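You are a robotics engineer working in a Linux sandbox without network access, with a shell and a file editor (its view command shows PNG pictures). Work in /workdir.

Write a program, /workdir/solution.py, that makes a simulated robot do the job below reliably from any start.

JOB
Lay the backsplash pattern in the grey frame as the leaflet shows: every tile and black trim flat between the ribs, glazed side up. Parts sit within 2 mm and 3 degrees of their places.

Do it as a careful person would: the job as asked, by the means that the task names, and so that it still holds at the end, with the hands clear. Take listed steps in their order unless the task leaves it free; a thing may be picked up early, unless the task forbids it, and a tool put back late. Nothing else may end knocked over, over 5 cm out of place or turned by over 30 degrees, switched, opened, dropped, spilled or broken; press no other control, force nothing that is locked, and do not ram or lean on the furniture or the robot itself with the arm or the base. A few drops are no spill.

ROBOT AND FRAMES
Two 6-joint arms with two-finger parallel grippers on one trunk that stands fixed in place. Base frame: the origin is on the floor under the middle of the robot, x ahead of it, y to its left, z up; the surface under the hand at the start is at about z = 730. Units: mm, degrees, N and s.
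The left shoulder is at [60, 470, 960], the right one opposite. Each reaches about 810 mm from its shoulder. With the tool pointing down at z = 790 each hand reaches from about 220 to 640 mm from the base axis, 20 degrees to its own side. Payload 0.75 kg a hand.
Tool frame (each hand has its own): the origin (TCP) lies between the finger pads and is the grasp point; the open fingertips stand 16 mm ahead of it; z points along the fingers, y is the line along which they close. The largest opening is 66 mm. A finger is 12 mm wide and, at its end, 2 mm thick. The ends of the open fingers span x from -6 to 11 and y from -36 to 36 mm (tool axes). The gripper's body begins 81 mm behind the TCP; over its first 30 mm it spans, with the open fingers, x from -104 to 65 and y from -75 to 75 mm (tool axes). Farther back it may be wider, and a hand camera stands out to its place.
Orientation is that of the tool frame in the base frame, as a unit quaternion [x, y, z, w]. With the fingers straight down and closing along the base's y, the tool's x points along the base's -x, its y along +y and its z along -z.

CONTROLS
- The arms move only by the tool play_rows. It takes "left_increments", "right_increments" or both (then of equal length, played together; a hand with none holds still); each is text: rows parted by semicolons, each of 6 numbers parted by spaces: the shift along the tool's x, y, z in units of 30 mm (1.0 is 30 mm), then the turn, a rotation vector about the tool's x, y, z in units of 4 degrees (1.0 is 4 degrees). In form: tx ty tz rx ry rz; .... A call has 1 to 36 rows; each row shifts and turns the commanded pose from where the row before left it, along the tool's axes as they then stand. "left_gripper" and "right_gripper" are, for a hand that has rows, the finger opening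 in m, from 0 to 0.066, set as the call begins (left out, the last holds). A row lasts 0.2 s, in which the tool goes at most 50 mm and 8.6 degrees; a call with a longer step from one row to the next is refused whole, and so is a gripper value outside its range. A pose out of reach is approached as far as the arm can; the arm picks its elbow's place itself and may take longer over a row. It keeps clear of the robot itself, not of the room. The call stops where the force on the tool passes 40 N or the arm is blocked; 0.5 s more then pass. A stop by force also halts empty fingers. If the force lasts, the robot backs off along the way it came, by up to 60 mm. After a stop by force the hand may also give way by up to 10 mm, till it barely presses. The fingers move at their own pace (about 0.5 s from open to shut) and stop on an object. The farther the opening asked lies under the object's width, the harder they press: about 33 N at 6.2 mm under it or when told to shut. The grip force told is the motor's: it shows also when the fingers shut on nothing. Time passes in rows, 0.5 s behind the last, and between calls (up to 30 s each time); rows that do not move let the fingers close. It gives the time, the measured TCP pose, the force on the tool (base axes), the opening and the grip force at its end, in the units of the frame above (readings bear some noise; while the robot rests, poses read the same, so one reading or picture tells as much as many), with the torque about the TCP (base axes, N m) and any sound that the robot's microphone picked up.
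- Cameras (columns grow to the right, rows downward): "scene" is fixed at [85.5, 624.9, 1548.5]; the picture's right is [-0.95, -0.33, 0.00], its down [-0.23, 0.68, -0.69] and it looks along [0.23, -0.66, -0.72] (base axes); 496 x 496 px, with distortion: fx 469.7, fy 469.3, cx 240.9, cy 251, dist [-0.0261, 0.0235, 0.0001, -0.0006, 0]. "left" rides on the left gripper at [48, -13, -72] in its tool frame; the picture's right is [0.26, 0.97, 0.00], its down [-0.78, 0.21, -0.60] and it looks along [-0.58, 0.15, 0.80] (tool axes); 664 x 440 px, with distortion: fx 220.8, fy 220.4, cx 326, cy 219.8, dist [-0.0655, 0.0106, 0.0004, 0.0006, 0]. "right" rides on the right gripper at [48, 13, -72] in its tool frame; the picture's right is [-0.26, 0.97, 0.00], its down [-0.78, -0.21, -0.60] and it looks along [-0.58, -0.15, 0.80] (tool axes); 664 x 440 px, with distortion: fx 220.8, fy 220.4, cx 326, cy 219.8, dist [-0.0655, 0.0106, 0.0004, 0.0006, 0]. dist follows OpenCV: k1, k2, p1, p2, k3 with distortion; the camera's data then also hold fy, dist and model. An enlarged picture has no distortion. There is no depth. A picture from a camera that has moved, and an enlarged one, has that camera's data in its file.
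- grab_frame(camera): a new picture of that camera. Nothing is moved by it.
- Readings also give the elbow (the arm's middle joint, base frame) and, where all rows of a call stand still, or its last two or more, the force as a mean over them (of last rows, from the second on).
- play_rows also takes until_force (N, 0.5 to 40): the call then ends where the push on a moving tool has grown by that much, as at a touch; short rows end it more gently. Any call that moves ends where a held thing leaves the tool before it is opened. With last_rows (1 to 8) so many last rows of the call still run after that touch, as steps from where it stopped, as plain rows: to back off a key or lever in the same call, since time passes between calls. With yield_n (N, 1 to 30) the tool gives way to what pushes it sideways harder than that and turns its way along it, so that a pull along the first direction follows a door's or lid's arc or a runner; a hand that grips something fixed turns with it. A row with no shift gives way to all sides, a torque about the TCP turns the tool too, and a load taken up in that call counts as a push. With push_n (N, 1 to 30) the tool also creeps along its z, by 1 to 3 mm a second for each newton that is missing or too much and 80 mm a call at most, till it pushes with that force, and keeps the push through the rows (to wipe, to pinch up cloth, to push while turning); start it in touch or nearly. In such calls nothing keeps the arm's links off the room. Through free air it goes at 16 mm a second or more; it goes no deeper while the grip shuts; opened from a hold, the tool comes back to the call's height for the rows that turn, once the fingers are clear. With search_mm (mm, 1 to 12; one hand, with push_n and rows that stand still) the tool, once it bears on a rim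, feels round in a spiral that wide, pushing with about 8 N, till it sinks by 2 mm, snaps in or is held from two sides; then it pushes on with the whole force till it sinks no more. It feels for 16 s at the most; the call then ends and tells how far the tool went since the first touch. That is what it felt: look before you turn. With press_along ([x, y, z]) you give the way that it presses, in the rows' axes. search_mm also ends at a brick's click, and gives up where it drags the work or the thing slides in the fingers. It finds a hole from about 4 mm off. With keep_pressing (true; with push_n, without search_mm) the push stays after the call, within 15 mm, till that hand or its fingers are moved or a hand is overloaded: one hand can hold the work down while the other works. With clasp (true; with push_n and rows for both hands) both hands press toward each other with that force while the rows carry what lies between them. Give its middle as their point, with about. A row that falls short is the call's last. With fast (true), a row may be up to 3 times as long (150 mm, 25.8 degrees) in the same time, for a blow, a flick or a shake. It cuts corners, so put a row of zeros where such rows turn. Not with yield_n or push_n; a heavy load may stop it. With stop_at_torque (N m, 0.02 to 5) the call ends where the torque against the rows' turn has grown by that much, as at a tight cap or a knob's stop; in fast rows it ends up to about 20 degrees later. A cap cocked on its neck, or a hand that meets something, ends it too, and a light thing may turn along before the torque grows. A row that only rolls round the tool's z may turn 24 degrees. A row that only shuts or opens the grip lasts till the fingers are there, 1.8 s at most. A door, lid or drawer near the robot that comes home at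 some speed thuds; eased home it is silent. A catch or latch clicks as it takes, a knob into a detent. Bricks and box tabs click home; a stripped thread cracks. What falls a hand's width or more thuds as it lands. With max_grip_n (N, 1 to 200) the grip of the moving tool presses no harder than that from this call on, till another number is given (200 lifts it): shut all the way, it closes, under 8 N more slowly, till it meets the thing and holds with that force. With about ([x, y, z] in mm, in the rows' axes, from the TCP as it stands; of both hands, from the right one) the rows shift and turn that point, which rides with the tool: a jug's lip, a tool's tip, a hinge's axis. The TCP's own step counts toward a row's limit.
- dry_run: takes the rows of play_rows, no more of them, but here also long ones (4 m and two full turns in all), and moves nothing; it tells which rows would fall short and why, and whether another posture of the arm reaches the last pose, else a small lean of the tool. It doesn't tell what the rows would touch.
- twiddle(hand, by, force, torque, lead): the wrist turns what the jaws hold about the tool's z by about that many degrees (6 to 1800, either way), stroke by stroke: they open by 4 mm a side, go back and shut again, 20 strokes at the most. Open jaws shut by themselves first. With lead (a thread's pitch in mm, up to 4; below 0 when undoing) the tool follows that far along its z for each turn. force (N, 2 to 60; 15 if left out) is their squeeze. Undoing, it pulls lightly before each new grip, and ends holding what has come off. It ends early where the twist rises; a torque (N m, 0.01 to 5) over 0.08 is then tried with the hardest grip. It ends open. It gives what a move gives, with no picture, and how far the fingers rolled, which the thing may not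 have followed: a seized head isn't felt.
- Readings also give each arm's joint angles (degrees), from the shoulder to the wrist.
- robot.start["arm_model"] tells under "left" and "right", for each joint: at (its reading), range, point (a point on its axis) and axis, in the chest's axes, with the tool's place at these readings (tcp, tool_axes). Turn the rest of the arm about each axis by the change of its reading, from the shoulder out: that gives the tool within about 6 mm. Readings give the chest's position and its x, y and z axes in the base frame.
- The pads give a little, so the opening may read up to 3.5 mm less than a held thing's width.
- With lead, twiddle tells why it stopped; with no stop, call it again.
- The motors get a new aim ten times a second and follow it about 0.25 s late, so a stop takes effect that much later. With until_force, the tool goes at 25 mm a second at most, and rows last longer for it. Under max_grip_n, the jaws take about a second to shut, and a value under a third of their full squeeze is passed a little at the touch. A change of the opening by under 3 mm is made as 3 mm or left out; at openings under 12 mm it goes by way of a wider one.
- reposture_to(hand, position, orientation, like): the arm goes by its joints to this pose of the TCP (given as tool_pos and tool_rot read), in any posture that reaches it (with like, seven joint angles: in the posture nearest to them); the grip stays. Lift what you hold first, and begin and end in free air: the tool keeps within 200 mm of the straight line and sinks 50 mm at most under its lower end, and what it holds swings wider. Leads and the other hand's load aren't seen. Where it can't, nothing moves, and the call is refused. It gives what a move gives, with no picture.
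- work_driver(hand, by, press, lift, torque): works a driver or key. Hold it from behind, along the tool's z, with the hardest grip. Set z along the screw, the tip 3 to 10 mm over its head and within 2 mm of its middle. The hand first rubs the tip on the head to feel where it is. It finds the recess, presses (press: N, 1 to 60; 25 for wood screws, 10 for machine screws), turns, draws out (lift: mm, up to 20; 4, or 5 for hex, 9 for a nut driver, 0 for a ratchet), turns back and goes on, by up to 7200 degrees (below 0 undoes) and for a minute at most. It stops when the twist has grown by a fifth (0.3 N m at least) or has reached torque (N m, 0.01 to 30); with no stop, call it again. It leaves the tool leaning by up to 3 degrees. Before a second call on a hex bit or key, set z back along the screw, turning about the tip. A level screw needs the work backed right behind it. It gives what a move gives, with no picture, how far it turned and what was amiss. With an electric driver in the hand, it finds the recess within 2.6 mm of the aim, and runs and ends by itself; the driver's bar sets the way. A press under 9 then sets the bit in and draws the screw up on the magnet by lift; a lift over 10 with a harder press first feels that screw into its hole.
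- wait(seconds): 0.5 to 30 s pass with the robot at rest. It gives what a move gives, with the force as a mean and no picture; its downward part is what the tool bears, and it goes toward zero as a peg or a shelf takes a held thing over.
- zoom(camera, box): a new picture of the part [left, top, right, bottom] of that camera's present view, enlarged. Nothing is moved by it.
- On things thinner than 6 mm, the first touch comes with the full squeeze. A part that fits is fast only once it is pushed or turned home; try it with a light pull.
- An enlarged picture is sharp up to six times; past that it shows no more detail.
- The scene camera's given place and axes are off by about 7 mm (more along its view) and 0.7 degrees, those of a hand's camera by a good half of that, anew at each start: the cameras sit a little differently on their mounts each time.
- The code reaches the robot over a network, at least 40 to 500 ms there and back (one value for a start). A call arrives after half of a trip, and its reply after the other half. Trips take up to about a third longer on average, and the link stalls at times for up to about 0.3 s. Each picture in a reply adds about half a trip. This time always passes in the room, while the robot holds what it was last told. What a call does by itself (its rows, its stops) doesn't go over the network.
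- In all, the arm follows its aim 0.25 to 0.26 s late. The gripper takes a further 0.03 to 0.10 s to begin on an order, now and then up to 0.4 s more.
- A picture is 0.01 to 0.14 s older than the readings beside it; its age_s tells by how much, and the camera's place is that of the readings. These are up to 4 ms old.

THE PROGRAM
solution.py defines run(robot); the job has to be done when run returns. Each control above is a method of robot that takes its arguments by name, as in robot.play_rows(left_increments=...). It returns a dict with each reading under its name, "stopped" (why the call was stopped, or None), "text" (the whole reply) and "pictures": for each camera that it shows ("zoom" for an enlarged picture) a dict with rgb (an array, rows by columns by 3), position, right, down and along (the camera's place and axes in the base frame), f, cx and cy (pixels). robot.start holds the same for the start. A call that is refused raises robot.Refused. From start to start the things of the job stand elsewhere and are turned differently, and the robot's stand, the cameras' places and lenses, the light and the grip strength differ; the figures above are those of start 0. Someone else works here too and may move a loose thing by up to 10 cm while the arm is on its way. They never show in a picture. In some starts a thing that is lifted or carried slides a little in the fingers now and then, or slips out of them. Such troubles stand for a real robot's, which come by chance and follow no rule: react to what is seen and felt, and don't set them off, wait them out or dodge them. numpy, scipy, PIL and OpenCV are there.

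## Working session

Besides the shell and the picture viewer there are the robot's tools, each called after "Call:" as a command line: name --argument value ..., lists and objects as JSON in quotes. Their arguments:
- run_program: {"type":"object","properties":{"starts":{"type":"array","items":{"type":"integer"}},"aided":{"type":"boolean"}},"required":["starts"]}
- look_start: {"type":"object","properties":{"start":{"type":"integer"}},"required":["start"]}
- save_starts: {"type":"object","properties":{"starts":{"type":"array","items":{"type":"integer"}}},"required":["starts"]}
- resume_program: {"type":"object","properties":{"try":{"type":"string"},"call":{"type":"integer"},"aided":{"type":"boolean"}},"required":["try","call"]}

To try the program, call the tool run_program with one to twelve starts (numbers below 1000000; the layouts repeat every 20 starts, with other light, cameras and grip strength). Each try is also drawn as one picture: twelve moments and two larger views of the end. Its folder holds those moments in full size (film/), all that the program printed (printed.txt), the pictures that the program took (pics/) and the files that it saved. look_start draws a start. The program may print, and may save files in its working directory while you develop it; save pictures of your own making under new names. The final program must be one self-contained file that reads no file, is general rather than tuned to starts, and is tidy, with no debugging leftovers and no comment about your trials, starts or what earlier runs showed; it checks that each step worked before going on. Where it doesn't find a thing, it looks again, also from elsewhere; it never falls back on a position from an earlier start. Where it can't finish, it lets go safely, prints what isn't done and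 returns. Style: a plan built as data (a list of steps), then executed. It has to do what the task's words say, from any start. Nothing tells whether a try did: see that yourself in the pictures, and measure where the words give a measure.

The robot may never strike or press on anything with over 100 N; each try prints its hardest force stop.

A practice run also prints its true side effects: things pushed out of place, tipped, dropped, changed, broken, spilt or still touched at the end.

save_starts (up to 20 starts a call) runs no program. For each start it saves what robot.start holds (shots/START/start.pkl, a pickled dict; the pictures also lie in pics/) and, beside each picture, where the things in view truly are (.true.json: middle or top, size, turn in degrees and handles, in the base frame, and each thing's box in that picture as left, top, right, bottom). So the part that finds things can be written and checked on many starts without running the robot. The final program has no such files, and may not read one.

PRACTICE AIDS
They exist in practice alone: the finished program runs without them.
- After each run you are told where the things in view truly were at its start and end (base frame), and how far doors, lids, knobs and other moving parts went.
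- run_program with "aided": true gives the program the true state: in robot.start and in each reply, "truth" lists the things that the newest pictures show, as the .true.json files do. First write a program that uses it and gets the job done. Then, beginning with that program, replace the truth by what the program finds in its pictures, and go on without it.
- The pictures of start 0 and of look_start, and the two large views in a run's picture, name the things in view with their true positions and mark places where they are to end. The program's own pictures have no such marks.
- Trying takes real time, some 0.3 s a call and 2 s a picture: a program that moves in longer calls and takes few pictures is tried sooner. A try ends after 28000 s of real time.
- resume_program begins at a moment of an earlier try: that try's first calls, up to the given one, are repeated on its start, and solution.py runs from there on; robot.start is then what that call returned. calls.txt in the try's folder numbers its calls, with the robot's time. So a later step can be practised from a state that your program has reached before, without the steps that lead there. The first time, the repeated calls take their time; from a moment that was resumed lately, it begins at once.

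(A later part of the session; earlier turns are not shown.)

```bash
cd /workdir/dev; cat src/30_view.py src/47_frame.py
```

```text
# ---------------------------------------------------------------- pictures

# A finger, in the tool frame, with y counted from its pad: the tip's corners and the edges that start there.
TIP_NEAR, TIP_OUTER, TIP_FAR = np.array([[7.79, 0, 17.39], [7.67, 1.58, 17.78], [-2.06, -0.15, 17.04]])
EDGE_OUTER, EDGE_FAR = np.array([[0.195, 0.442, -1], [-0.368, 0.102, -1]])
FINGER_BULK = [
    np.array([TIP_NEAR, TIP_OUTER, TIP_FAR, TIP_OUTER + 66 * EDGE_OUTER, TIP_FAR + 75 * EDGE_FAR, (20, 5, -49)]),
    np.array([(x, y, z) for x, z in ((21, -41), (27, -46), (30, -53), (30, -80), (-20, -80), (-20, -52))
              for y in (4, 28)] + [(30, 45, -80), (-33, 45, -80)], float)]


def camera_mount(side):
    """The hand camera's nominal pose in the tool frame."""
    sign = SIDES[side]
    along, right = np.array([-0.5767, 0.1525 * sign, 0.8026]), np.array([0.2556 * sign, 0.9668, 0.0])
    return axes_pose((48.3, -12.8 * sign, -72.2), right, np.cross(along, right), along)


def axes_pose(position, *axes):
    pose = motion(*position)
    pose[:3, :3] = Rotation.from_matrix(np.transpose(axes)).as_matrix()
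    return pose


def on_finger(points, sign, opening):
    return (np.asarray(points) + (0, opening / 2, 0)) * (1, sign, 1)


def colour_planes(shades):
    red, green, blue = np.moveaxis(shades, -1, 0)
    return np.stack([red - blue, green - (red + blue) / 2, (red + green + blue) / 3], -1)


class View:
    """A hand camera's picture, freed of distortion, with the arm's state at that moment."""

    def __init__(self, arm, picture):
        self.arm, self.opening = arm, arm.opening
        given = axes_pose(picture["position"], picture["right"], picture["down"], picture["along"])
        self.joints = inverse(arm.side, given @ inv(camera_mount(arm.side)))
        self.focal, self.centre = picture["f"], np.array([picture["cx"], picture["cy"]])
        rgb = picture["rgb"].astype(np.float32)
        self.outside = np.ones(rgb.shape[:2], np.uint8)
        self.outside[3:-3, 3:-3] = 0
        if "dist" in picture:
            lens = np.array([[self.focal, 0, self.centre[0]], [0, picture["fy"], self.centre[1]], [0, 0, 1]])
            self.centre = self.centre + 30
            ideal = np.array([[self.focal, 0, self.centre[0]], [0, self.focal, self.centre[1]], [0, 0, 1]])
            maps = cv2.initUndistortRectifyMap(lens, np.array(picture["dist"]), None, ideal,
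                                               (rgb.shape[1] + 60, rgb.shape[0] + 60), cv2.CV_32FC1)
            rgb = cv2.remap(rgb, *maps, cv2.INTER_CUBIC, borderMode=cv2.BORDER_REPLICATE).clip(0, 255)
            self.outside = cv2.remap(self.outside, *maps, cv2.INTER_NEAREST, borderValue=1)
            self.outside[:, :3] = self.outside[:, -3:] = self.outside[:3] = self.outside[-3:] = 1
        self.rgb = rgb
        self.shades = np.log(rgb + 5)
        self.light = self.shades.mean(2)
        self.glazes = {}

    @property
    def from_tool(self):
        return inv(camera_mount(self.arm.side)) @ motion(*self.arm.mount_error)

    @property
    def from_base(self):
        return self.from_tool @ inv(forward(self.arm.side, self.joints + self.arm.offsets))

    def project(self, points):
        return points[..., :2] / np.maximum(points[..., 2:], 1.0) * self.focal + self.centre

    def at(self, image, pixels):
        rows = np.clip(pixels[..., 1] + 0.5, 0, image.shape[0] - 1).astype(int)
        return image[rows, np.clip(pixels[..., 0] + 0.5, 0, image.shape[1] - 1).astype(int)]

    @cached_property
    def unclipped(self):
        """The picture, with what an overexposed camera cuts off as much lighter than grey as white glaze is."""
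        cut_off = np.clip((blurred(self.rgb.min(2), 0.8) - 225) / 29, 0, 1)
        return np.maximum(self.rgb, cut_off[..., None] * np.float32(1.4 * self.arm.grey))

    @cached_property
    def hues(self):
        return colour_planes(blurred(np.log(self.unclipped + 5), 0.8) - np.float32(np.log(self.arm.grey + 5)))

    def brightened(self, points):
        """This view, made so much lighter that white glaze at these points counts as white even in the shade."""
        view, lightness = copy(self), np.median(self.at(self.hues, self.project(points))[:, 2])
        view.hues, view.glazes = self.hues + np.float32((0, 0, np.clip(0.33 - lightness, 0, 0.6))), {}
        return view

    def glaze(self, colour):
        """Two planes: one in which this glaze stands out, and how like the glaze each pixel is."""
        if colour not in self.glazes:
            mix, limits = map(np.float32, GLAZES[colour])
            inside = np.minimum(self.hues - limits[:, 0], limits[:, 1] - self.hues) / np.float32((0.1, 0.06, 0.15))
            balanced = self.unclipped * np.float32(140 / self.arm.grey)
            red, green, blue = cv2.split(balanced)
            highest = np.maximum(np.maximum(red, green), blue)
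            colourfulness = highest - np.minimum(np.minimum(red, green), blue)
            self.glazes[colour] = np.dstack([balanced @ mix[:3] + colourfulness * (mix[3] + mix[4] / (highest + 20)),
                                             np.clip(0.5 + np.minimum.reduce(cv2.split(inside)) / 2, 0, 1)])
        return self.glazes[colour]

    def covered(self, solids=(), margin=2):
        """The pixels that show the fingers or one of these convex solids (corners in the camera's frame)."""
        fingers = [apply(self.from_tool, on_finger(bulk, sign, self.opening))
                   for bulk in FINGER_BULK for sign in (1, -1)]
        mask = np.zeros_like(self.outside)
        for corners in fingers + list(solids):
            front, back = corners[corners[:, 2] > 5], corners[corners[:, 2] <= 5]
            cuts = [a + (b - a) * (a[2] - 5) / (a[2] - b[2]) for a in front for b in back]
            if len(front):
                outline = cv2.convexHull(np.round(self.project(np.array([*front, *cuts]))).astype(np.int32))
                cv2.fillConvexPoly(mask, outline, 1)
        mask[int(self.centre[1] + 0.7 * self.focal):] = 1
        return (cv2.dilate(mask, np.ones((2 * margin + 1,) * 2, np.uint8)) | self.outside) > 0

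    def profiles(self, image, pixels, normals, reach):
        """The image along each normal, in half pixels, averaged a little along the edge."""
        across = np.arange(-2 * reach, 2 * reach + 1)[:, None, None] / 2
        along, normals = np.array([-1.5, 0, 1.5])[:, None], normals[:, None, None]
        grid = pixels[:, None, None] + across * normals + along * normals[..., ::-1] * (-1, 1)
        grid = grid.astype(np.float32).reshape(len(pixels), -1, 2)
        values = cv2.remap(image, grid, None, cv2.INTER_CUBIC, borderMode=cv2.BORDER_REPLICATE)
        return values.reshape(len(pixels), -1, 3, *image.shape[2:]).mean(2)


@dataclass
class Edges:
    """Points on a model's edges, how such an edge shows in a picture, and how far the real ones may lie off."""
    points: np.ndarray
    directions: np.ndarray
    image: np.ndarray
    response: callable
    hidden: np.ndarray
    slop: float = 0.0

    def shown(self, view, pose):
        """The visible points, their pixels and the edges' normals there."""
        seen = apply(pose, self.points)
        pixels = view.project(seen)
        tangents = view.project(apply(pose, self.points + 0.1 * self.directions)) - pixels
        normals = tangents[:, ::-1] * (-1, 1) / (norm(tangents, axis=1)[:, None] + 1e-12)
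        visible = (seen[:, 2] > 15) & (norm(seen, axis=1) < 2.3 * view.focal) & ~view.at(self.hidden, pixels)
        return self.points[visible], pixels[visible], normals[visible]

    def strengths(self, view, pixels, normals, reach):
        return self.response(view.profiles(self.image, pixels, normals, reach + 3))[:, 6:-6]

    def find(self, view, pose, reach):
        """The visible points' count, and for those found: the points, their pixels and the edges' normals."""
        points, pixels, normals = self.shown(view, pose)
        if not len(points):
            return 0, points, pixels, normals
        reach += round(2 * self.slop * view.focal / np.median(apply(pose, points)[:, 2]))
        strength = self.strengths(view, pixels, normals, reach)
        best = np.clip(strength.argmax(1), 1, strength.shape[1] - 2)
        before, peak, after = (strength[np.arange(len(best)), best + k] for k in (-1, 0, 1))
        offset = (best + 0.5 * (before - after) / np.minimum(before - 2 * peak + after, -1e-9)) / 2 - reach
        found = (peak > 1) & (peak >= before) & (peak >= after)
        return len(points), points[found], (pixels + offset[:, None] * normals)[found], normals[found]


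def ridge_response(profiles):
    return -gaussian_filter1d(profiles - profiles.mean(1, keepdims=True), 1.6, axis=1, order=2) * 170


def falling_response(level):
    """The response to a drop by about this much, going outward."""
    return lambda profiles: -gaussian_filter1d(profiles, 1.6, axis=1, order=1) * 6 / level


@dataclass
class Fit:
    """A model's pose in the camera's frame, what the picture tells about it, and how many edge points agree."""
    pose: np.ndarray
    information: np.ndarray
    agreeing: int
    visible: int

    @property
    def support(self):
        return self.agreeing / max(self.visible, 1)


def pixel_slopes(view, pose, points, normals):
    """By how many pixels these points of a model move along the normals for each part of a twist of the model."""
    seen = apply(pose, points)
    slopes = np.c_[normals, -(normals * seen[:, :2]).sum(1) / seen[:, 2]] * (view.focal / seen[:, 2:]) @ pose[:3, :3]
    return np.c_[slopes, np.radians(np.cross(points, slopes))]


def catch_edges(view, pose, prior, edge_sets, reach=20, count=1000):
    """The likeliest pose that puts a model's edges on strong ones in the picture, by a random search. It tells
    apart lines that lie too close together for a fit to choose between them."""
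    scans = [(pixel_slopes(view, pose, points, normals), np.tanh(edges.strengths(view, pixels, normals, reach) / 4))
             for edges in edge_sets for points, pixels, normals in [edges.shown(view, pose)] if len(points)]
    if not scans:
        return pose
    slopes, strengths = map(np.vstack, zip(*scans))
    random, root, best = np.random.default_rng(0), np.linalg.cholesky(prior), np.zeros((1, 6))
    for width, blur in ((1, 4), (0.6, 3), (0.35, 2), (0.2, 1.5), (0.1, 1), (0.05, 0.5)):
        trials = best[random.integers(len(best), size=count)] + random.normal(size=(count, 6)) * width
        columns = np.clip(np.round(2 * (trials @ (slopes @ root).T + reach)).astype(int), 0, 4 * reach)
        scores = gaussian_filter1d(strengths, blur, axis=1)[np.arange(len(slopes)), columns].sum(1)
        best = trials[np.argsort((trials ** 2).sum(1) / 2 - scores)[:20]]
    return pose @ motion(*root @ best[0])


def fit_edges(view, pose, prior, edge_sets, reaches, expected=None, swell=0.01):
    """Adjusts a model's pose to its edges. The prior is a covariance about the expected pose, in the model's frame.
    All edges together may seem to lie farther in or out than they do, by about swell pixels."""
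    expected = pose if expected is None else expected
    stiffness, bias = block_diag(inv(prior), swell ** -2), 0.0
    for reach in reaches:
        counts, *marks = zip(*(edges.find(view, pose, reach) for edges in edge_sets))
        slops = np.repeat([edges.slop for edges in edge_sets], [len(points) for points in marks[0]])
        points, pixels, normals = map(np.vstack, marks)
        for _ in range(4):
            seen = apply(pose, points)
            noise = np.hypot(1, 2 * slops * view.focal / seen[:, 2])
            misses = ((view.project(seen) - pixels) * normals).sum(1) + bias
            jacobian = np.c_[pixel_slopes(view, pose, points, normals), np.ones(len(points))]
            weighted = jacobian.T * (2 / (noise ** 2 + (6 * misses / reach) ** 2))
            information = weighted @ jacobian
            pull = weighted @ misses + stiffness @ np.r_[twist(inv(expected) @ pose), bias]
            change = -np.linalg.solve(information + stiffness, pull)
            pose, bias = pose @ motion(*change[:6]), bias + change[6]
    shared = np.outer(information[:6, 6], information[6, :6]) / (information + stiffness)[6, 6]
    agreeing = int((np.abs(misses) < noise * min(1.5, 0.5 * reaches[-1])).sum())
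    return Fit(pose, information[:6, :6] - shared, agreeing, sum(counts))


def search(view, pose, prior, stages, seed=0, count=1500):
    """Random search, ever narrower, for the pose that puts each stage's weighted points on its image's high values."""
    random, root, best = np.random.default_rng(seed), np.linalg.cholesky(prior), np.zeros((1, 6))
    for width, terms in stages:
        trials = best[random.integers(len(best), size=count)] + random.normal(size=(count, 6)) @ root.T * width
        turns = Rotation.from_rotvec(trials[:, 3:], degrees=True).as_matrix()
        scores = 0
        for image, points, weights in terms:
            placed = points @ turns.transpose(0, 2, 1) + trials[:, None, :3]
            scores = scores + (view.at(image, view.project(apply(pose, placed))) * weights).sum(1)
        best = trials[np.argsort(-scores)[:20]]
    return pose @ motion(*best[0])


def blurred(image, sigma):
    return cv2.GaussianBlur(image.astype(np.float32), (0, 0), sigma)


def contours(mask):
    return [contour[:, 0].astype(float) for contour in cv2.findContours(mask, cv2.RETR_LIST, cv2.CHAIN_APPROX_NONE)[0]]


def opened(mask, size):
    """The mask without what is thinner than this many pixels."""
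    return cv2.morphologyEx(np.uint8(mask), cv2.MORPH_OPEN, np.ones((size, size), np.uint8))


def locate_fingers(view, level):
    """The tool frame as the camera truly sees it, from the outlines of the fingers, which are darker than the level."""
    outline = [TIP_OUTER + 28 * EDGE_OUTER, TIP_OUTER, TIP_NEAR, TIP_FAR, TIP_FAR + 30 * EDGE_FAR]
    lines = []
    for sign in (1, -1):
        corners = on_finger(outline, sign, view.opening)[::sign]
        lines += zip(corners, corners[1:])
    points, directions = sample_lines(lines, 1.0, 0.6)
    outward = np.cross(directions, apply(inv(view.from_tool), np.zeros(3)) - points)
    outward /= norm(outward, axis=1)[:, None]
    dark = -np.tanh(3 * (view.light - np.log(level))) * (1 - view.outside)
    pairs, weights = np.vstack([points - outward, points + outward])[::3], np.repeat([1, -1], len(points))[::3]
    scale = view.focal / 220
    stages = [(width, [(blurred(dark, blur * scale), pairs, weights)]) for width, blur in ((1, 3), (0.4, 2), (0.15, 1))]
    prior = spread(5, 4, 5, 0.4, 0.4, 0.4)
    nominal = inv(camera_mount(view.arm.side))
    edges = Edges(points, directions, -view.rgb.mean(2), falling_response(20), view.outside > 0)
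    return fit_edges(view, search(view, nominal, prior, stages), prior, [edges], (6, 4, 3, 3), nominal)


def frame_edges(view, pose, parts):
    """The ribs and the laid tiles' outlines, for the frame at about this pose in the camera."""
    laid = [replace(part, pose=inv(view.from_base) @ pose @ part.seat) for part in parts if part.place]
    loose = [part.solid(view) for part in parts if not part.place]
    hidden = view.covered(loose)
    return [Edges(RIB_POINTS, RIB_DIRECTIONS, view.light, ridge_response,
                  view.covered(loose + [part.solid(view, 1.0) for part in laid]), slop=0.15),
            *(replace(edges, slop=0.5) for part in laid if not part.is_trim
              for edges in part_edges(view, part, pose @ part.seat, hidden, laid, part.seat))]


def rough_frame(view, pose, prior, parts, seed):
    """Finds the frame roughly: bluer than the board round it, with dark grooves along its ribs, and by its tiles."""
    hidden = view.covered([part.solid(view) for part in parts if not part.place])
    laid = [replace(part, pose=part.seat) for part in parts if part.place]
    warmth = colour_planes(view.shades)[..., 0]
    cool, warm = np.percentile(warmth[~hidden], (8, 60))
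    coolness = np.tanh(((cool + warm) / 2 - warmth) * 8) * ~hidden
    inner, outer = (sample_lines(rectangle(FRAME_SIZE[0] + grow, FRAME_SIZE[1] + grow, z), 16, 4)[0]
                    for grow, z in ((-14, 0), (24, BOARD_Z - FLOOR_Z)))
    bare = RIB_POINTS[::3] - (0, 0, 3)
    for part in laid:
        bare = bare[~part.contains(bare, 3)]
    middle = bare[::4]
    rim = (np.vstack([inner, middle, outer]), np.repeat([0.02, 0.01, -0.03], [len(inner), len(middle), len(outer)]))
    faces = {}
    for part in laid:
        spots = sample_lines(rectangle(*part.size[:2] - 8), 30.0, 3.0)[0]
        faces[part.colour] = [*faces.get(part.colour, []), *apply(part.pose, spots)]
    near_fingers = cv2.dilate(hidden.astype(np.uint8), np.ones((7, 7), np.uint8)) > 0
    stages = []
    for width, blur, share in ((1, 4, 0.3), (0.5, 4, 0.5), (0.25, 3, 1), (0.12, 2, 1), (0.06, 1.5, 1), (0.03, 1.2, 1)):
        grooves = np.clip(blurred(view.light, 2.5 * blur) - blurred(view.light, blur), -0.04, 0.04) * ~near_fingers
        glazes = [(blurred(view.glaze(colour)[..., 1] * ~hidden, blur), np.array(spots), 0.06)
                  for colour, spots in faces.items()]
        stages.append((width, [(blurred(coolness, blur), *rim), (grooves, bare, share), *glazes]))
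    return search(view, pose, prior, stages, seed)


# How far from its expected pose the frame may show, since the joints' play changes with the arm's posture.
POSTURE_DOUBT = spread(4, 4, 3, 0.6, 0.6, 0.7)


def fit_frame_near(view, start, prior, parts, expected):
    """Fits the frame from within a few mm. A rib's lit side can pass for its crest, but lacks the dark foot."""
    crests, *tiles = frame_edges(view, start, parts)
    feet = replace(crests, points=RIB_POINTS - (0, 0, RIB_HEIGHT), image=-view.light)
    start = catch_edges(view, start, POSTURE_DOUBT, [crests, feet, *tiles])
    return fit_edges(view, start, prior, frame_edges(view, start, parts), (3, 3, 3), expected)


def fit_frame(view, pose, prior, parts):
    """The frame's pose in the camera. Where its edges do not match at once, it is searched for."""
    best, wider = fit_frame_near(view, pose, prior + POSTURE_DOUBT / 10, parts, pose), prior + POSTURE_DOUBT
    for seed in range(4 if best.visible >= 60 else 0):
        if best.support > 0.75:
            break
        fit = fit_frame_near(view, rough_frame(view, pose, wider, parts, seed), wider, parts, pose)
        best = fit if fit.agreeing > 1.1 * best.agreeing else best
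    return best


# The search for the frame begins in the middle of the space that both arms reach.
WORKSPACE = (480.0, 20.0, FLOOR_Z)


class Calibration:
    """A Kalman filter over the frame's pose and both arms' joint offsets and camera mounts."""

    def __init__(self, arms):
        self.arms = arms
        self.frame_state = np.array([*WORKSPACE, 0.0])
        self.doubt_all(70)

    def doubt_all(self, shift):
        self.covariance = spread(shift, shift, 2, 5, *([2.0] * 6 + [0.1] * 3 + [0.3] * 3) * 2)

    @property
    def frame(self):
        return motion(*self.frame_state[:3], rz=self.frame_state[3])

    def adjust(self, change):
        self.frame_state += change[:4]
        for arm, part in zip(self.arms.values(), change[4:].reshape(2, 12)):
            arm.offsets += part[:6]
            arm.mount_error += part[6:]

    def loosen(self, shift, turn):
        """Allows that the frame has moved by about this much."""
        self.covariance[:4, :4] += spread(shift, shift, 0, turn)

    def predict(self, view):
        """The frame's pose in the camera, and its derivative by the filter's state."""
        pose, columns = view.from_base @ self.frame, []
        for change in np.eye(len(self.covariance)) * 0.01:
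            self.adjust(change)
            columns.append(twist(inv(pose) @ view.from_base @ self.frame) / 0.01)
            self.adjust(-change)
        return pose, np.transpose(columns)

    def expect(self, view):
        pose, slopes = self.predict(view)
        return pose, slopes @ self.covariance @ slopes.T + spread(0.5, 0.5, 0.5, 0.1, 0.1, 0.1)

    def update(self, view, fit):
        noise = inv(fit.information + 1e-4 * np.eye(6)) * 4 + spread(0.3, 0.3, 0.3, 0.07, 0.07, 0.07)
        total = np.zeros(len(self.covariance))
        for _ in range(3):
            pose, slopes = self.predict(view)
            gain = self.covariance @ slopes.T @ inv(slopes @ self.covariance @ slopes.T + noise)
            change = gain @ (twist(inv(pose) @ fit.pose) + slopes @ total) - total
            self.adjust(change)
            total += change
        self.covariance -= gain @ slopes @ self.covariance
        self.covariance = (self.covariance + self.covariance.T) / 2 + spread(0, 0, 0, 0, *([0.02] * 6 + [0] * 6) * 2)
```

```bash
cd /workdir; cp solution.py dev/final_v2.py; rm -rf dev/src_old11; cp -r dev/src dev/src_old11; df -h /workdir | tail -1
```

```text
/dev/vda        252G   19G   63G  23% /
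```

Call:
run_program --starts '[1012,1013,1014,1015,1016,1017,1018,1019,1020,1021,1022,1023]'

```text
start 1012: the program ran to its end; ended at 1353 s after 771 calls; force stops 0; side effects: none; picture: runs/043_start1012/film.png
truly, at the start (base frame, mm): setting frame middle [455.0, -10.0, 750.0], turned -90.0 degrees; long tile middle [405.0, 229.0, 748.0], turned 3.0 degrees; long tile middle [405.0, 395.0, 748.0], turned -2.0 degrees; long tile middle [523.0, 312.0, 748.0], turned 0.0 degrees; long tile middle [287.0, 229.0, 748.0], turned 2.0 degrees; square tile middle [451.0, -329.0, 748.0], turned -106.0 degrees; long tile middle [405.0, 312.0, 748.0], turned 3.0 degrees; long tile middle [537.0, 221.0, 748.0], turned -159.0 degrees; long tile middle [287.0, 312.0, 748.0], turned 0.0 degrees; long tile middle [523.0, 395.0, 748.0], turned 2.0 degrees; square tile middle [365.0, -415.0, 748.0], turned -93.0 degrees; square tile middle [277.0, -351.0, 748.0], turned -99.0 degrees; square tile middle [445.0, -415.0, 748.0], turned -92.0 degrees; square tile middle [543.0, -344.0, 748.0], turned 177.0 degrees; square tile middle [285.0, -415.0, 748.0], turned -88.0 degrees; square tile middle [533.0, -425.0, 748.0], turned -158.0 degrees
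truly, at the end (base frame, mm): setting frame middle [455.0, -10.0, 750.0], turned -90.0 degrees; long tile middle [384.0, 38.0, 760.0], turned -90.0 degrees; long tile middle [407.0, 110.0, 760.0], turned 0.0 degrees; long tile middle [455.0, 14.0, 760.0], turned 0.0 degrees; long tile middle [383.0, -106.0, 760.0], turned -90.0 degrees; square tile middle [431.0, 62.0, 760.0], turned 0.0 degrees; long tile middle [479.0, -58.0, 760.0], turned -90.0 degrees; long tile middle [455.0, -130.0, 760.0], turned 0.0 degrees; long tile middle [407.0, -34.0, 760.0], turned -180.0 degrees; long tile middle [479.0, 86.0, 760.0], turned -90.0 degrees; square tile middle [431.0, -82.0, 760.0], turned 0.0 degrees; square tile middle [528.0, 110.0, 760.0], turned -90.0 degrees; square tile middle [527.0, -82.0, 760.0], turned -90.0 degrees; square tile middle [527.0, 13.0, 760.0], turned -90.0 degrees; square tile middle [527.0, -130.0, 760.0], turned -1.0 degrees; square tile middle [527.0, 62.0, 760.0], turned -90.0 degrees

start 1013: the program ran to its end; ended at 1164 s after 798 calls; force stops 0; side effects: none; picture: runs/043_start1013/film.png
truly, at the start (base frame, mm): setting frame middle [555.0, 40.0, 750.0], turned -90.0 degrees; long tile middle [505.0, 279.0, 748.0], turned 3.0 degrees; long tile middle [505.0, 445.0, 748.0], turned -2.0 degrees; long tile middle [623.0, 362.0, 748.0], turned 0.0 degrees; long tile middle [387.0, 279.0, 748.0], turned 2.0 degrees; square tile middle [545.0, -285.0, 748.0], turned -93.0 degrees; long tile middle [505.0, 362.0, 748.0], turned 3.0 degrees; long tile middle [623.0, 279.0, 748.0], turned -2.0 degrees; long tile middle [387.0, 362.0, 748.0], turned 0.0 degrees; long tile middle [605.0, 452.0, 748.0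], turned -71.0 degrees; square tile middle [464.0, -378.0, 748.0], turned -155.0 degrees; square tile middle [385.0, -285.0, 748.0], turned -87.0 degrees; square tile middle [545.0, -365.0, 748.0], turned -92.0 degrees; square tile middle [625.0, -285.0, 748.0], turned -90.0 degrees; square tile middle [385.0, -365.0, 748.0], turned -88.0 degrees; square tile middle [614.0, -383.0, 748.0], turned -72.0 degrees
truly, at the end (base frame, mm): setting frame middle [555.0, 39.0, 750.0], turned -90.0 degrees; long tile middle [579.0, 135.0, 760.0], turned -90.0 degrees; long tile middle [555.0, 63.0, 760.0], turned 0.0 degrees; long tile middle [555.0, -80.0, 760.0], turned 180.0 degrees; long tile middle [578.0, -8.0, 760.0], turned -90.0 degrees; square tile middle [531.0, -33.0, 760.0], turned -90.0 degrees; long tile middle [483.0, 88.0, 760.0], turned -90.0 degrees; long tile middle [507.0, 15.0, 760.0], turned 0.0 degrees; long tile middle [507.0, 159.0, 760.0], turned 0.0 degrees; long tile middle [482.0, -56.0, 760.0], turned -90.0 degrees; square tile middle [530.0, 112.0, 760.0], turned -1.0 degrees; square tile middle [626.0, 15.0, 760.0], turned 0.0 degrees; square tile middle [626.0, 111.0, 760.0], turned 0.0 degrees; square tile middle [626.0, -81.0, 760.0], turned -90.0 degrees; square tile middle [626.0, 63.0, 760.0], turned 0.0 degrees; square tile middle [626.0, -33.0, 760.0], turned -90.0 degrees
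blue square tile at row 1, column 1: the part is no longer where it was seen

start 1014: the program ran to its end; ended at 1274 s after 806 calls; force stops 0; side effects: none; picture: runs/043_start1014/film.png
truly, at the start (base frame, mm): setting frame middle [505.0, 40.0, 750.0], turned -90.0 degrees; long tile middle [455.0, 279.0, 748.0], turned 3.0 degrees; long tile middle [455.0, 445.0, 748.0], turned -2.0 degrees; long tile middle [573.0, 362.0, 748.0], turned 0.0 degrees; long tile middle [337.0, 279.0, 748.0], turned 2.0 degrees; square tile middle [495.0, -285.0, 748.0], turned -93.0 degrees; long tile middle [455.0, 362.0, 748.0], turned 3.0 degrees; long tile middle [573.0, 279.0, 748.0], turned -2.0 degrees; long tile middle [337.0, 362.0, 748.0], turned 0.0 degrees; long tile middle [573.0, 445.0, 748.0], turned 2.0 degrees; square tile middle [415.0, -365.0, 748.0], turned -93.0 degrees; square tile middle [335.0, -285.0, 748.0], turned -87.0 degrees; square tile middle [495.0, -365.0, 748.0], turned -92.0 degrees; square tile middle [575.0, -285.0, 748.0], turned -90.0 degrees; square tile middle [331.0, -378.0, 748.0], turned -144.0 degrees; square tile middle [575.0, -365.0, 748.0], turned -93.0 degrees
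truly, at the end (base frame, mm): setting frame middle [505.0, 40.0, 750.0], turned -90.0 degrees; long tile middle [529.0, 136.0, 760.0], turned -90.0 degrees; long tile middle [457.0, 16.0, 760.0], turned 180.0 degrees; long tile middle [457.0, 159.0, 760.0], turned 0.0 degrees; long tile middle [433.0, -57.0, 760.0], turned -90.0 degrees; square tile middle [481.0, 112.0, 760.0], turned -1.0 degrees; long tile middle [529.0, -8.0, 760.0], turned -90.0 degrees; long tile middle [505.0, 63.0, 760.0], turned 0.0 degrees; long tile middle [505.0, -80.0, 760.0], turned -180.0 degrees; long tile middle [433.0, 88.0, 760.0], turned -90.0 degrees; square tile middle [481.0, -32.0, 760.0], turned -90.0 degrees; square tile middle [576.0, -80.0, 760.0], turned -90.0 degrees; square tile middle [576.0, 112.0, 760.0], turned 0.0 degrees; square tile middle [577.0, 16.0, 760.0], turned -90.0 degrees; square tile middle [576.0, 160.0, 760.0], turned -180.0 degrees; square tile middle [576.0, -33.0, 760.0], turned -90.0 degrees
white long tile at row 2, column 1: the left arm stopped on its way: stopped in row 21 (left hand): the held thing left the tool; the commanded pose is now the measured one
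white long tile at row 2, column 4: the left arm stopped on its way: stopped in row 17 (left hand): the held thing left the tool; the commanded pose is now the measured one
white long tile at row 4, column 5: the left arm stopped on its way: stopped in row 21 (left hand): the held thing left the tool; the commanded pose is now the measured one

start 1015: the program ran to its end; ended at 1227 s after 801 calls; force stops 0; side effects: none; picture: runs/043_start1015/film.png
truly, at the start (base frame, mm): setting frame middle [405.0, 40.0, 750.0], turned -90.0 degrees; long tile middle [355.0, 279.0, 748.0], turned 3.0 degrees; long tile middle [355.0, 445.0, 748.0], turned -2.0 degrees; long tile middle [473.0, 362.0, 748.0], turned 0.0 degrees; long tile middle [227.0, 294.0, 748.0], turned -172.0 degrees; square tile middle [395.0, -285.0, 748.0], turned -93.0 degrees; long tile middle [355.0, 362.0, 748.0], turned 3.0 degrees; long tile middle [473.0, 279.0, 748.0], turned -2.0 degrees; long tile middle [243.0, 375.0, 748.0], turned -18.0 degrees; long tile middle [473.0, 445.0, 748.0], turned 2.0 degrees; square tile middle [315.0, -365.0, 748.0], turned -93.0 degrees; square tile middle [235.0, -285.0, 748.0], turned -87.0 degrees; square tile middle [395.0, -365.0, 748.0], turned -92.0 degrees; square tile middle [475.0, -285.0, 748.0], turned -90.0 degrees; square tile middle [235.0, -365.0, 748.0], turned -88.0 degrees; square tile middle [475.0, -365.0, 748.0], turned -93.0 degrees
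truly, at the end (base frame, mm): setting frame middle [405.0, 40.0, 750.0], turned -90.0 degrees; long tile middle [333.0, -56.0, 760.0], turned -91.0 degrees; long tile middle [357.0, 16.0, 760.0], turned 0.0 degrees; long tile middle [357.0, 160.0, 760.0], turned 0.0 degrees; long tile middle [429.0, 136.0, 760.0], turned 90.0 degrees; square tile middle [381.0, 111.0, 760.0], turned 0.0 degrees; long tile middle [429.0, -8.0, 760.0], turned -90.0 degrees; long tile middle [405.0, 64.0, 760.0], turned 0.0 degrees; long tile middle [405.0, -80.0, 760.0], turned 180.0 degrees; long tile middle [333.0, 88.0, 760.0], turned -90.0 degrees; square tile middle [381.0, -32.0, 760.0], turned 1.0 degrees; square tile middle [477.0, 160.0, 760.0], turned 0.0 degrees; square tile middle [477.0, 112.0, 760.0], turned 0.0 degrees; square tile middle [477.0, 15.0, 760.0], turned 0.0 degrees; square tile middle [477.0, -80.0, 760.0], turned 0.0 degrees; square tile middle [477.0, -32.0, 760.0], turned -90.0 degrees

start 1016: the program ran to its end; ended at 1304 s after 721 calls; force stops 0; side effects: none; picture: runs/043_start1016/film.png
truly, at the start (base frame, mm): setting frame middle [455.0, 40.0, 750.0], turned -90.0 degrees; long tile middle [405.0, 279.0, 748.0], turned 3.0 degrees; long tile middle [405.0, 445.0, 748.0], turned -2.0 degrees; long tile middle [523.0, 362.0, 748.0], turned 0.0 degrees; long tile middle [287.0, 279.0, 748.0], turned 2.0 degrees; square tile middle [445.0, -285.0, 748.0], turned -93.0 degrees; long tile middle [405.0, 362.0, 748.0], turned 3.0 degrees; long tile middle [530.0, 289.0, 748.0], turned 171.0 degrees; long tile middle [287.0, 362.0, 748.0], turned 0.0 degrees; long tile middle [523.0, 445.0, 748.0], turned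 2.0 degrees; square tile middle [365.0, -365.0, 748.0], turned -93.0 degrees; square tile middle [285.0, -285.0, 748.0], turned -87.0 degrees; square tile middle [445.0, -365.0, 748.0], turned -92.0 degrees; square tile middle [525.0, -285.0, 748.0], turned -90.0 degrees; square tile middle [285.0, -365.0, 748.0], turned -88.0 degrees; square tile middle [525.0, -365.0, 748.0], turned -93.0 degrees
truly, at the end (base frame, mm): setting frame middle [455.0, 39.0, 750.0], turned -90.0 degrees; long tile middle [383.0, 87.0, 760.0], turned -90.0 degrees; long tile middle [407.0, 15.0, 760.0], turned 0.0 degrees; long tile middle [407.0, 159.0, 760.0], turned 0.0 degrees; long tile middle [383.0, -56.0, 760.0], turned -90.0 degrees; square tile middle [431.0, 111.0, 760.0], turned 0.0 degrees; long tile middle [479.0, -8.0, 760.0], turned -90.0 degrees; long tile middle [455.0, 63.0, 760.0], turned -180.0 degrees; long tile middle [455.0, -80.0, 760.0], turned -179.0 degrees; long tile middle [479.0, 135.0, 760.0], turned -90.0 degrees; square tile middle [431.0, -32.0, 760.0], turned -1.0 degrees; square tile middle [527.0, 159.0, 760.0], turned -90.0 degrees; square tile middle [527.0, 112.0, 760.0], turned -90.0 degrees; square tile middle [527.0, 16.0, 760.0], turned 0.0 degrees; square tile middle [527.0, -80.0, 760.0], turned -90.0 degrees; square tile middle [527.0, -32.0, 760.0], turned -90.0 degrees
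white square tile at row 1, column 2: the fingers did not come down beside the part

start 1017: the program ran to its end; ended at 1458 s after 909 calls; force stops 0; side effects: none; picture: runs/043_start1017/film.png
truly, at the start (base frame, mm): setting frame middle [555.0, 40.0, 750.0], turned -90.0 degrees; long tile middle [505.0, 279.0, 748.0], turned 3.0 degrees; long tile middle [505.0, 445.0, 748.0], turned -2.0 degrees; long tile middle [623.0, 362.0, 748.0], turned 0.0 degrees; long tile middle [387.0, 279.0, 748.0], turned 2.0 degrees; square tile middle [564.0, -278.0, 748.0], turned -171.0 degrees; long tile middle [505.0, 362.0, 748.0], turned 3.0 degrees; long tile middle [623.0, 279.0, 748.0], turned -2.0 degrees; long tile middle [387.0, 362.0, 748.0], turned 0.0 degrees; long tile middle [623.0, 445.0, 748.0], turned 2.0 degrees; square tile middle [468.0, -375.0, 748.0], turned -43.0 degrees; square tile middle [367.0, -294.0, 748.0], turned 127.0 degrees; square tile middle [545.0, -365.0, 748.0], turned -92.0 degrees; square tile middle [645.0, -278.0, 748.0], turned -98.0 degrees; square tile middle [385.0, -365.0, 748.0], turned -88.0 degrees; square tile middle [625.0, -365.0, 748.0], turned -93.0 degrees
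truly, at the end (base frame, mm): setting frame middle [554.0, 40.0, 750.0], turned -90.0 degrees; long tile middle [579.0, 136.0, 760.0], turned -90.0 degrees; long tile middle [506.0, 160.0, 760.0], turned 0.0 degrees; long tile middle [507.0, 16.0, 760.0], turned 0.0 degrees; long tile middle [483.0, -55.0, 760.0], turned -90.0 degrees; square tile middle [531.0, -32.0, 760.0], turned -180.0 degrees; long tile middle [482.0, 88.0, 760.0], turned -90.0 degrees; long tile middle [555.0, 65.0, 760.0], turned 0.0 degrees; long tile middle [555.0, -79.0, 760.0], turned 180.0 degrees; long tile middle [579.0, -8.0, 760.0], turned -90.0 degrees; square tile middle [531.0, 112.0, 760.0], turned 90.0 degrees; square tile middle [626.0, 64.0, 760.0], turned -180.0 degrees; square tile middle [626.0, 112.0, 760.0], turned 0.0 degrees; square tile middle [627.0, -79.0, 760.0], turned -90.0 degrees; square tile middle [626.0, 161.0, 760.0], turned -90.0 degrees; square tile middle [627.0, -32.0, 760.0], turned -91.0 degrees
white long tile at row 2, column 1: the part is no longer where it was seen

start 1018: the program ran to its end; ended at 1162 s after 793 calls; force stops 0; side effects: none; picture: runs/043_start1018/film.png
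truly, at the start (base frame, mm): setting frame middle [505.0, -10.0, 750.0], turned -90.0 degrees; long tile middle [455.0, 229.0, 748.0], turned 3.0 degrees; long tile middle [450.0, 382.0, 748.0], turned -2.0 degrees; long tile middle [573.0, 312.0, 748.0], turned 0.0 degrees; long tile middle [337.0, 229.0, 748.0], turned 2.0 degrees; square tile middle [495.0, -335.0, 748.0], turned -93.0 degrees; long tile middle [455.0, 312.0, 748.0], turned 3.0 degrees; long tile middle [573.0, 229.0, 748.0], turned -2.0 degrees; long tile middle [337.0, 312.0, 748.0], turned 0.0 degrees; long tile middle [573.0, 395.0, 748.0], turned 2.0 degrees; square tile middle [415.0, -415.0, 748.0], turned -93.0 degrees; square tile middle [335.0, -335.0, 748.0], turned -87.0 degrees; square tile middle [495.0, -415.0, 748.0], turned -92.0 degrees; square tile middle [557.0, -319.0, 748.0], turned -11.0 degrees; square tile middle [335.0, -415.0, 748.0], turned -88.0 degrees; square tile middle [575.0, -415.0, 748.0], turned -93.0 degrees
truly, at the end (base frame, mm): setting frame middle [505.0, -10.0, 750.0], turned -90.0 degrees; long tile middle [433.0, 38.0, 760.0], turned -90.0 degrees; long tile middle [457.0, -34.0, 760.0], turned 180.0 degrees; long tile middle [457.0, 109.0, 760.0], turned 0.0 degrees; long tile middle [529.0, 85.0, 760.0], turned -90.0 degrees; square tile middle [481.0, 61.0, 760.0], turned 0.0 degrees; long tile middle [433.0, -106.0, 760.0], turned -90.0 degrees; long tile middle [504.0, -130.0, 760.0], turned 180.0 degrees; long tile middle [505.0, 14.0, 760.0], turned 0.0 degrees; long tile middle [529.0, -58.0, 760.0], turned -90.0 degrees; square tile middle [481.0, -82.0, 760.0], turned -90.0 degrees; square tile middle [577.0, 109.0, 760.0], turned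 0.0 degrees; square tile middle [577.0, 62.0, 760.0], turned -89.0 degrees; square tile middle [576.0, 14.0, 760.0], turned 0.0 degrees; square tile middle [576.0, -130.0, 760.0], turned -90.0 degrees; square tile middle [576.0, -82.0, 760.0], turned -90.0 degrees
white square tile at row 1, column 2: the part is no longer where it was seen

start 1019: the program ran to its end; ended at 1473 s after 893 calls; force stops 0; side effects: none; picture: runs/043_start1019/film.png
truly, at the start (base frame, mm): setting frame middle [505.0, -10.0, 750.0], turned -90.0 degrees; long tile middle [455.0, 229.0, 748.0], turned 3.0 degrees; long tile middle [455.0, 395.0, 748.0], turned -2.0 degrees; long tile middle [573.0, 312.0, 748.0], turned 0.0 degrees; long tile middle [337.0, 229.0, 748.0], turned 2.0 degrees; square tile middle [498.0, -327.0, 748.0], turned 67.0 degrees; long tile middle [455.0, 312.0, 748.0], turned 3.0 degrees; long tile middle [573.0, 229.0, 748.0], turned -2.0 degrees; long tile middle [337.0, 312.0, 748.0], turned 0.0 degrees; long tile middle [573.0, 410.0, 748.0], turned 82.0 degrees; square tile middle [415.0, -415.0, 748.0], turned -93.0 degrees; square tile middle [350.0, -322.0, 748.0], turned 70.0 degrees; square tile middle [495.0, -415.0, 748.0], turned -92.0 degrees; square tile middle [575.0, -335.0, 748.0], turned -90.0 degrees; square tile middle [335.0, -415.0, 748.0], turned -88.0 degrees; square tile middle [575.0, -415.0, 748.0], turned -93.0 degrees
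truly, at the end (base frame, mm): setting frame middle [532.0, -24.0, 750.0], turned -90.0 degrees; long tile middle [460.0, 24.0, 760.0], turned -90.0 degrees; long tile middle [484.0, -48.0, 760.0], turned 180.0 degrees; long tile middle [484.0, 96.0, 760.0], turned 0.0 degrees; long tile middle [556.0, 72.0, 760.0], turned -90.0 degrees; square tile middle [508.0, 48.0, 760.0], turned 180.0 degrees; long tile middle [556.0, -72.0, 760.0], turned -90.0 degrees; long tile middle [532.0, -144.0, 760.0], turned 0.0 degrees; long tile middle [532.0, 0.0, 760.0], turned 0.0 degrees; long tile middle [460.0, -120.0, 760.0], turned -90.0 degrees; square tile middle [508.0, -96.0, 760.0], turned -90.0 degrees; square tile middle [604.0, 96.0, 760.0], turned 180.0 degrees; square tile middle [604.0, 48.0, 760.0], turned 0.0 degrees; square tile middle [604.0, 0.0, 760.0], turned -90.0 degrees; square tile middle [604.0, -144.0, 760.0], turned -90.0 degrees; square tile middle [604.0, -96.0, 760.0], turned -90.0 degrees

start 1020: the program ran to its end; ended at 1426 s after 855 calls; force stops 0; side effects: none; picture: runs/043_start1020/film.png
truly, at the start (base frame, mm): setting frame middle [405.0, -60.0, 750.0], turned -90.0 degrees; long tile middle [355.0, 179.0, 748.0], turned 3.0 degrees; long tile middle [355.0, 345.0, 748.0], turned -2.0 degrees; long tile middle [473.0, 262.0, 748.0], turned 0.0 degrees; long tile middle [237.0, 179.0, 748.0], turned 2.0 degrees; square tile middle [396.0, -371.0, 748.0], turned -119.0 degrees; long tile middle [355.0, 262.0, 748.0], turned 3.0 degrees; long tile middle [473.0, 179.0, 748.0], turned -2.0 degrees; long tile middle [237.0, 262.0, 748.0], turned 0.0 degrees; long tile middle [473.0, 345.0, 748.0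], turned 2.0 degrees; square tile middle [315.0, -465.0, 748.0], turned -93.0 degrees; square tile middle [235.0, -385.0, 748.0], turned -87.0 degrees; square tile middle [395.0, -465.0, 748.0], turned -92.0 degrees; square tile middle [485.0, -373.0, 748.0], turned 118.0 degrees; square tile middle [235.0, -465.0, 748.0], turned -88.0 degrees; square tile middle [475.0, -465.0, 748.0], turned -93.0 degrees
truly, at the end (base frame, mm): setting frame middle [418.0, -32.0, 750.0], turned -90.0 degrees; long tile middle [442.0, -81.0, 760.0], turned -90.0 degrees; long tile middle [370.0, -57.0, 760.0], turned 180.0 degrees; long tile middle [418.0, -152.0, 760.0], turned -180.0 degrees; long tile middle [442.0, 63.0, 760.0], turned -90.0 degrees; square tile middle [394.0, -104.0, 760.0], turned 0.0 degrees; long tile middle [346.0, -128.0, 760.0], turned -90.0 degrees; long tile middle [370.0, 87.0, 760.0], turned 0.0 degrees; long tile middle [418.0, -9.0, 760.0], turned 0.0 degrees; long tile middle [346.0, 15.0, 760.0], turned -90.0 degrees; square tile middle [394.0, 39.0, 760.0], turned 0.0 degrees; square tile middle [490.0, 88.0, 760.0], turned -91.0 degrees; square tile middle [490.0, -104.0, 760.0], turned 0.0 degrees; square tile middle [490.0, -8.0, 760.0], turned 180.0 degrees; square tile middle [490.0, -152.0, 760.0], turned 0.0 degrees; square tile middle [490.0, 39.0, 760.0], turned 0.0 degrees
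white square tile at row 1, column 5: the right arm stopped on its way: stopped in row 5 (right hand): the held thing left the tool; the commanded pose is now the measured one
white long tile at row 2, column 4: the left arm stopped on its way: stopped in row 1 (left hand): the held thing left the tool; the commanded pose is now the measured one
green long tile at row 3, column 4: the left arm stopped on its way: stopped in row 11 (left hand): the held thing left the tool; the commanded pose is now the measured one
right trim: the right arm stopped on its way: stopped in row 4 (right hand): the held thing left the tool; the commanded pose is now the measured one

start 1021: the program ran to its end; ended at 1424 s after 885 calls; force stops 0; side effects: none; picture: runs/043_start1021/film.png
truly, at the start (base frame, mm): setting frame middle [505.0, -10.0, 750.0], turned -90.0 degrees; long tile middle [455.0, 229.0, 748.0], turned 3.0 degrees; long tile middle [436.0, 404.0, 748.0], turned -75.0 degrees; long tile middle [573.0, 312.0, 748.0], turned 0.0 degrees; long tile middle [337.0, 229.0, 748.0], turned 2.0 degrees; square tile middle [495.0, -335.0, 748.0], turned -93.0 degrees; long tile middle [455.0, 312.0, 748.0], turned 3.0 degrees; long tile middle [573.0, 229.0, 748.0], turned -2.0 degrees; long tile middle [337.0, 312.0, 748.0], turned 0.0 degrees; long tile middle [573.0, 395.0, 748.0], turned 2.0 degrees; square tile middle [415.0, -415.0, 748.0], turned -93.0 degrees; square tile middle [335.0, -335.0, 748.0], turned -87.0 degrees; square tile middle [495.0, -415.0, 748.0], turned -92.0 degrees; square tile middle [575.0, -335.0, 748.0], turned -90.0 degrees; square tile middle [323.0, -420.0, 748.0], turned -116.0 degrees; square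 tile middle [575.0, -415.0, 748.0], turned -93.0 degrees
truly, at the end (base frame, mm): setting frame middle [505.0, -10.0, 750.0], turned -90.0 degrees; long tile middle [433.0, 38.0, 760.0], turned -90.0 degrees; long tile middle [457.0, -34.0, 760.0], turned 180.0 degrees; long tile middle [457.0, 109.0, 760.0], turned 0.0 degrees; long tile middle [529.0, 86.0, 760.0], turned -90.0 degrees; square tile middle [481.0, 62.0, 760.0], turned 1.0 degrees; long tile middle [433.0, -106.0, 760.0], turned -90.0 degrees; long tile middle [505.0, 14.0, 760.0], turned 0.0 degrees; long tile middle [505.0, -130.0, 760.0], turned 180.0 degrees; long tile middle [529.0, -58.0, 760.0], turned -90.0 degrees; square tile middle [481.0, -82.0, 760.0], turned -90.0 degrees; square tile middle [577.0, 110.0, 760.0], turned 1.0 degrees; square tile middle [577.0, 62.0, 760.0], turned 0.0 degrees; square tile middle [577.0, 14.0, 760.0], turned -90.0 degrees; square tile middle [577.0, -131.0, 760.0], turned -90.0 degrees; square tile middle [577.0, -82.0, 760.0], turned -90.0 degrees
blue square tile at row 1, column 4: the part is no longer where it was seen
blue square tile at row 1, column 6: the right arm stopped: stopped in row 1 (right hand): the held thing left the tool; the commanded pose is now the measured one
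white long tile at row 4, column 2: the left arm stopped on its way: stopped in row 1 (left hand): the held thing left the tool; the commanded pose is now the measured one

start 1022: the program ran to its end; ended at 2685 s after 1112 calls; force stops 0; side effects: none; picture: runs/043_start1022/film.png
truly, at the start (base frame, mm): setting frame middle [455.0, 90.0, 750.0], turned -90.0 degrees; long tile middle [405.0, 329.0, 748.0], turned 3.0 degrees; long tile middle [405.0, 495.0, 748.0], turned -2.0 degrees; long tile middle [523.0, 412.0, 748.0], turned 0.0 degrees; long tile middle [287.0, 329.0, 748.0], turned 2.0 degrees; square tile middle [445.0, -235.0, 748.0], turned -93.0 degrees; long tile middle [405.0, 412.0, 748.0], turned 3.0 degrees; long tile middle [523.0, 329.0, 748.0], turned -2.0 degrees; long tile middle [287.0, 412.0, 748.0], turned 0.0 degrees; long tile middle [537.0, 497.0, 748.0], turned -7.0 degrees; square tile middle [365.0, -315.0, 748.0], turned -93.0 degrees; square tile middle [268.0, -226.0, 748.0], turned 174.0 degrees; square tile middle [445.0, -315.0, 748.0], turned -92.0 degrees; square tile middle [525.0, -235.0, 748.0], turned -90.0 degrees; square tile middle [285.0, -315.0, 748.0], turned -88.0 degrees; square tile middle [525.0, -315.0, 748.0], turned -93.0 degrees
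truly, at the end (base frame, mm): setting frame middle [455.0, 90.0, 750.0], turned -90.0 degrees; long tile middle [405.0, 329.0, 748.0], turned 3.0 degrees; long tile middle [405.0, 495.0, 748.0], turned -2.0 degrees; long tile middle [523.0, 412.0, 748.0], turned 0.0 degrees; long tile middle [287.0, 329.0, 748.0], turned 2.0 degrees; square tile middle [445.0, -235.0, 748.0], turned -93.0 degrees; long tile middle [405.0, 412.0, 748.0], turned 3.0 degrees; long tile middle [523.0, 329.0, 748.0], turned -2.0 degrees; long tile middle [287.0, 412.0, 748.0], turned 0.0 degrees; long tile middle [537.0, 497.0, 748.0], turned -7.0 degrees; square tile middle [365.0, -315.0, 748.0], turned -93.0 degrees; square tile middle [343.0, -105.0, 762.0], turned -160.0 degrees; square tile middle [527.0, 162.0, 760.0], turned -90.0 degrees; square tile middle [527.0, -30.0, 760.0], turned -90.0 degrees; square tile middle [527.0, 114.0, 760.0], turned -90.0 degrees; square tile middle [527.0, 18.0, 760.0], turned 0.0 degrees
blue square tile at row 1, column 3: the part is no longer where it was seen
blue square tile at row 1, column 3: the left arm stopped on its way: stopped in row 8 (left hand): the held thing left the tool; the commanded pose is now the measured one
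blue square tile at row 1, column 3: the left arm stopped on its way: stopped in row 9 (left hand): the held thing left the tool; the commanded pose is now the measured one
white square tile at row 1, column 2: the left arm stopped on its way: stopped in row 8 (left hand): the held thing left the tool; the commanded pose is now the measured one
Could not lay the far row of tiles: no part for the blue square tile at row 1, column 1 is within reach. Not done: lay the far row of tiles, lay the green long tile at row 2, column 3, lay the white long tile at row 2, column 1, lay the yellow square tile at row 3, column 2, lay the green long tile at row 3, column 1, lay the white long tile at row 4, column 2, lay the white long tile at row 2, column 4, lay the green long tile at row 3, column 4, lay the yellow square tile at row 3, column 5, lay the green long tile at row 2, column 6, lay the white long tile at row 4, column 5, lay the far trim, lay the left trim, lay the right trim, lay the near trim, check the pattern.

start 1023: the program ran to its end; ended at 1559 s after 815 calls; force stops 0; side effects: none; picture: runs/043_start1023/film.png
truly, at the start (base frame, mm): setting frame middle [405.0, 40.0, 750.0], turned -90.0 degrees; long tile middle [355.0, 279.0, 748.0], turned 3.0 degrees; long tile middle [355.0, 445.0, 748.0], turned -2.0 degrees; long tile middle [473.0, 362.0, 748.0], turned 0.0 degrees; long tile middle [237.0, 279.0, 748.0], turned 2.0 degrees; square tile middle [407.0, -271.0, 748.0], turned -122.0 degrees; long tile middle [355.0, 362.0, 748.0], turned 3.0 degrees; long tile middle [473.0, 279.0, 748.0], turned -2.0 degrees; long tile middle [237.0, 362.0, 748.0], turned 0.0 degrees; long tile middle [473.0, 445.0, 748.0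], turned 2.0 degrees; square tile middle [315.0, -365.0, 748.0], turned -93.0 degrees; square tile middle [235.0, -285.0, 748.0], turned -87.0 degrees; square tile middle [395.0, -365.0, 748.0], turned -92.0 degrees; square tile middle [475.0, -285.0, 748.0], turned -90.0 degrees; square tile middle [235.0, -365.0, 748.0], turned -88.0 degrees; square tile middle [475.0, -365.0, 748.0], turned -93.0 degrees
truly, at the end (base frame, mm): setting frame middle [405.0, 40.0, 750.0], turned -90.0 degrees; long tile middle [333.0, -56.0, 760.0], turned -90.0 degrees; long tile middle [357.0, 160.0, 760.0], turned 0.0 degrees; long tile middle [357.0, 16.0, 760.0], turned 0.0 degrees; long tile middle [429.0, 136.0, 760.0], turned -90.0 degrees; square tile middle [381.0, 112.0, 760.0], turned -90.0 degrees; long tile middle [429.0, -8.0, 760.0], turned -90.0 degrees; long tile middle [405.0, 63.0, 760.0], turned 0.0 degrees; long tile middle [405.0, -80.0, 760.0], turned -180.0 degrees; long tile middle [333.0, 88.0, 760.0], turned -90.0 degrees; square tile middle [381.0, -32.0, 760.0], turned 0.0 degrees; square tile middle [477.0, 160.0, 760.0], turned 0.0 degrees; square tile middle [477.0, 112.0, 760.0], turned 0.0 degrees; square tile middle [477.0, 16.0, 760.0], turned -1.0 degrees; square tile middle [477.0, -80.0, 760.0], turned 0.0 degrees; square tile middle [477.0, -32.0, 760.0], turned -90.0 degrees
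green long tile at row 2, column 3: the part has left the fingers
white long tile at row 4, column 5: the left arm stopped on its way: stopped in row 11 (left hand): the held thing left the tool; the commanded pose is now the measured one
```

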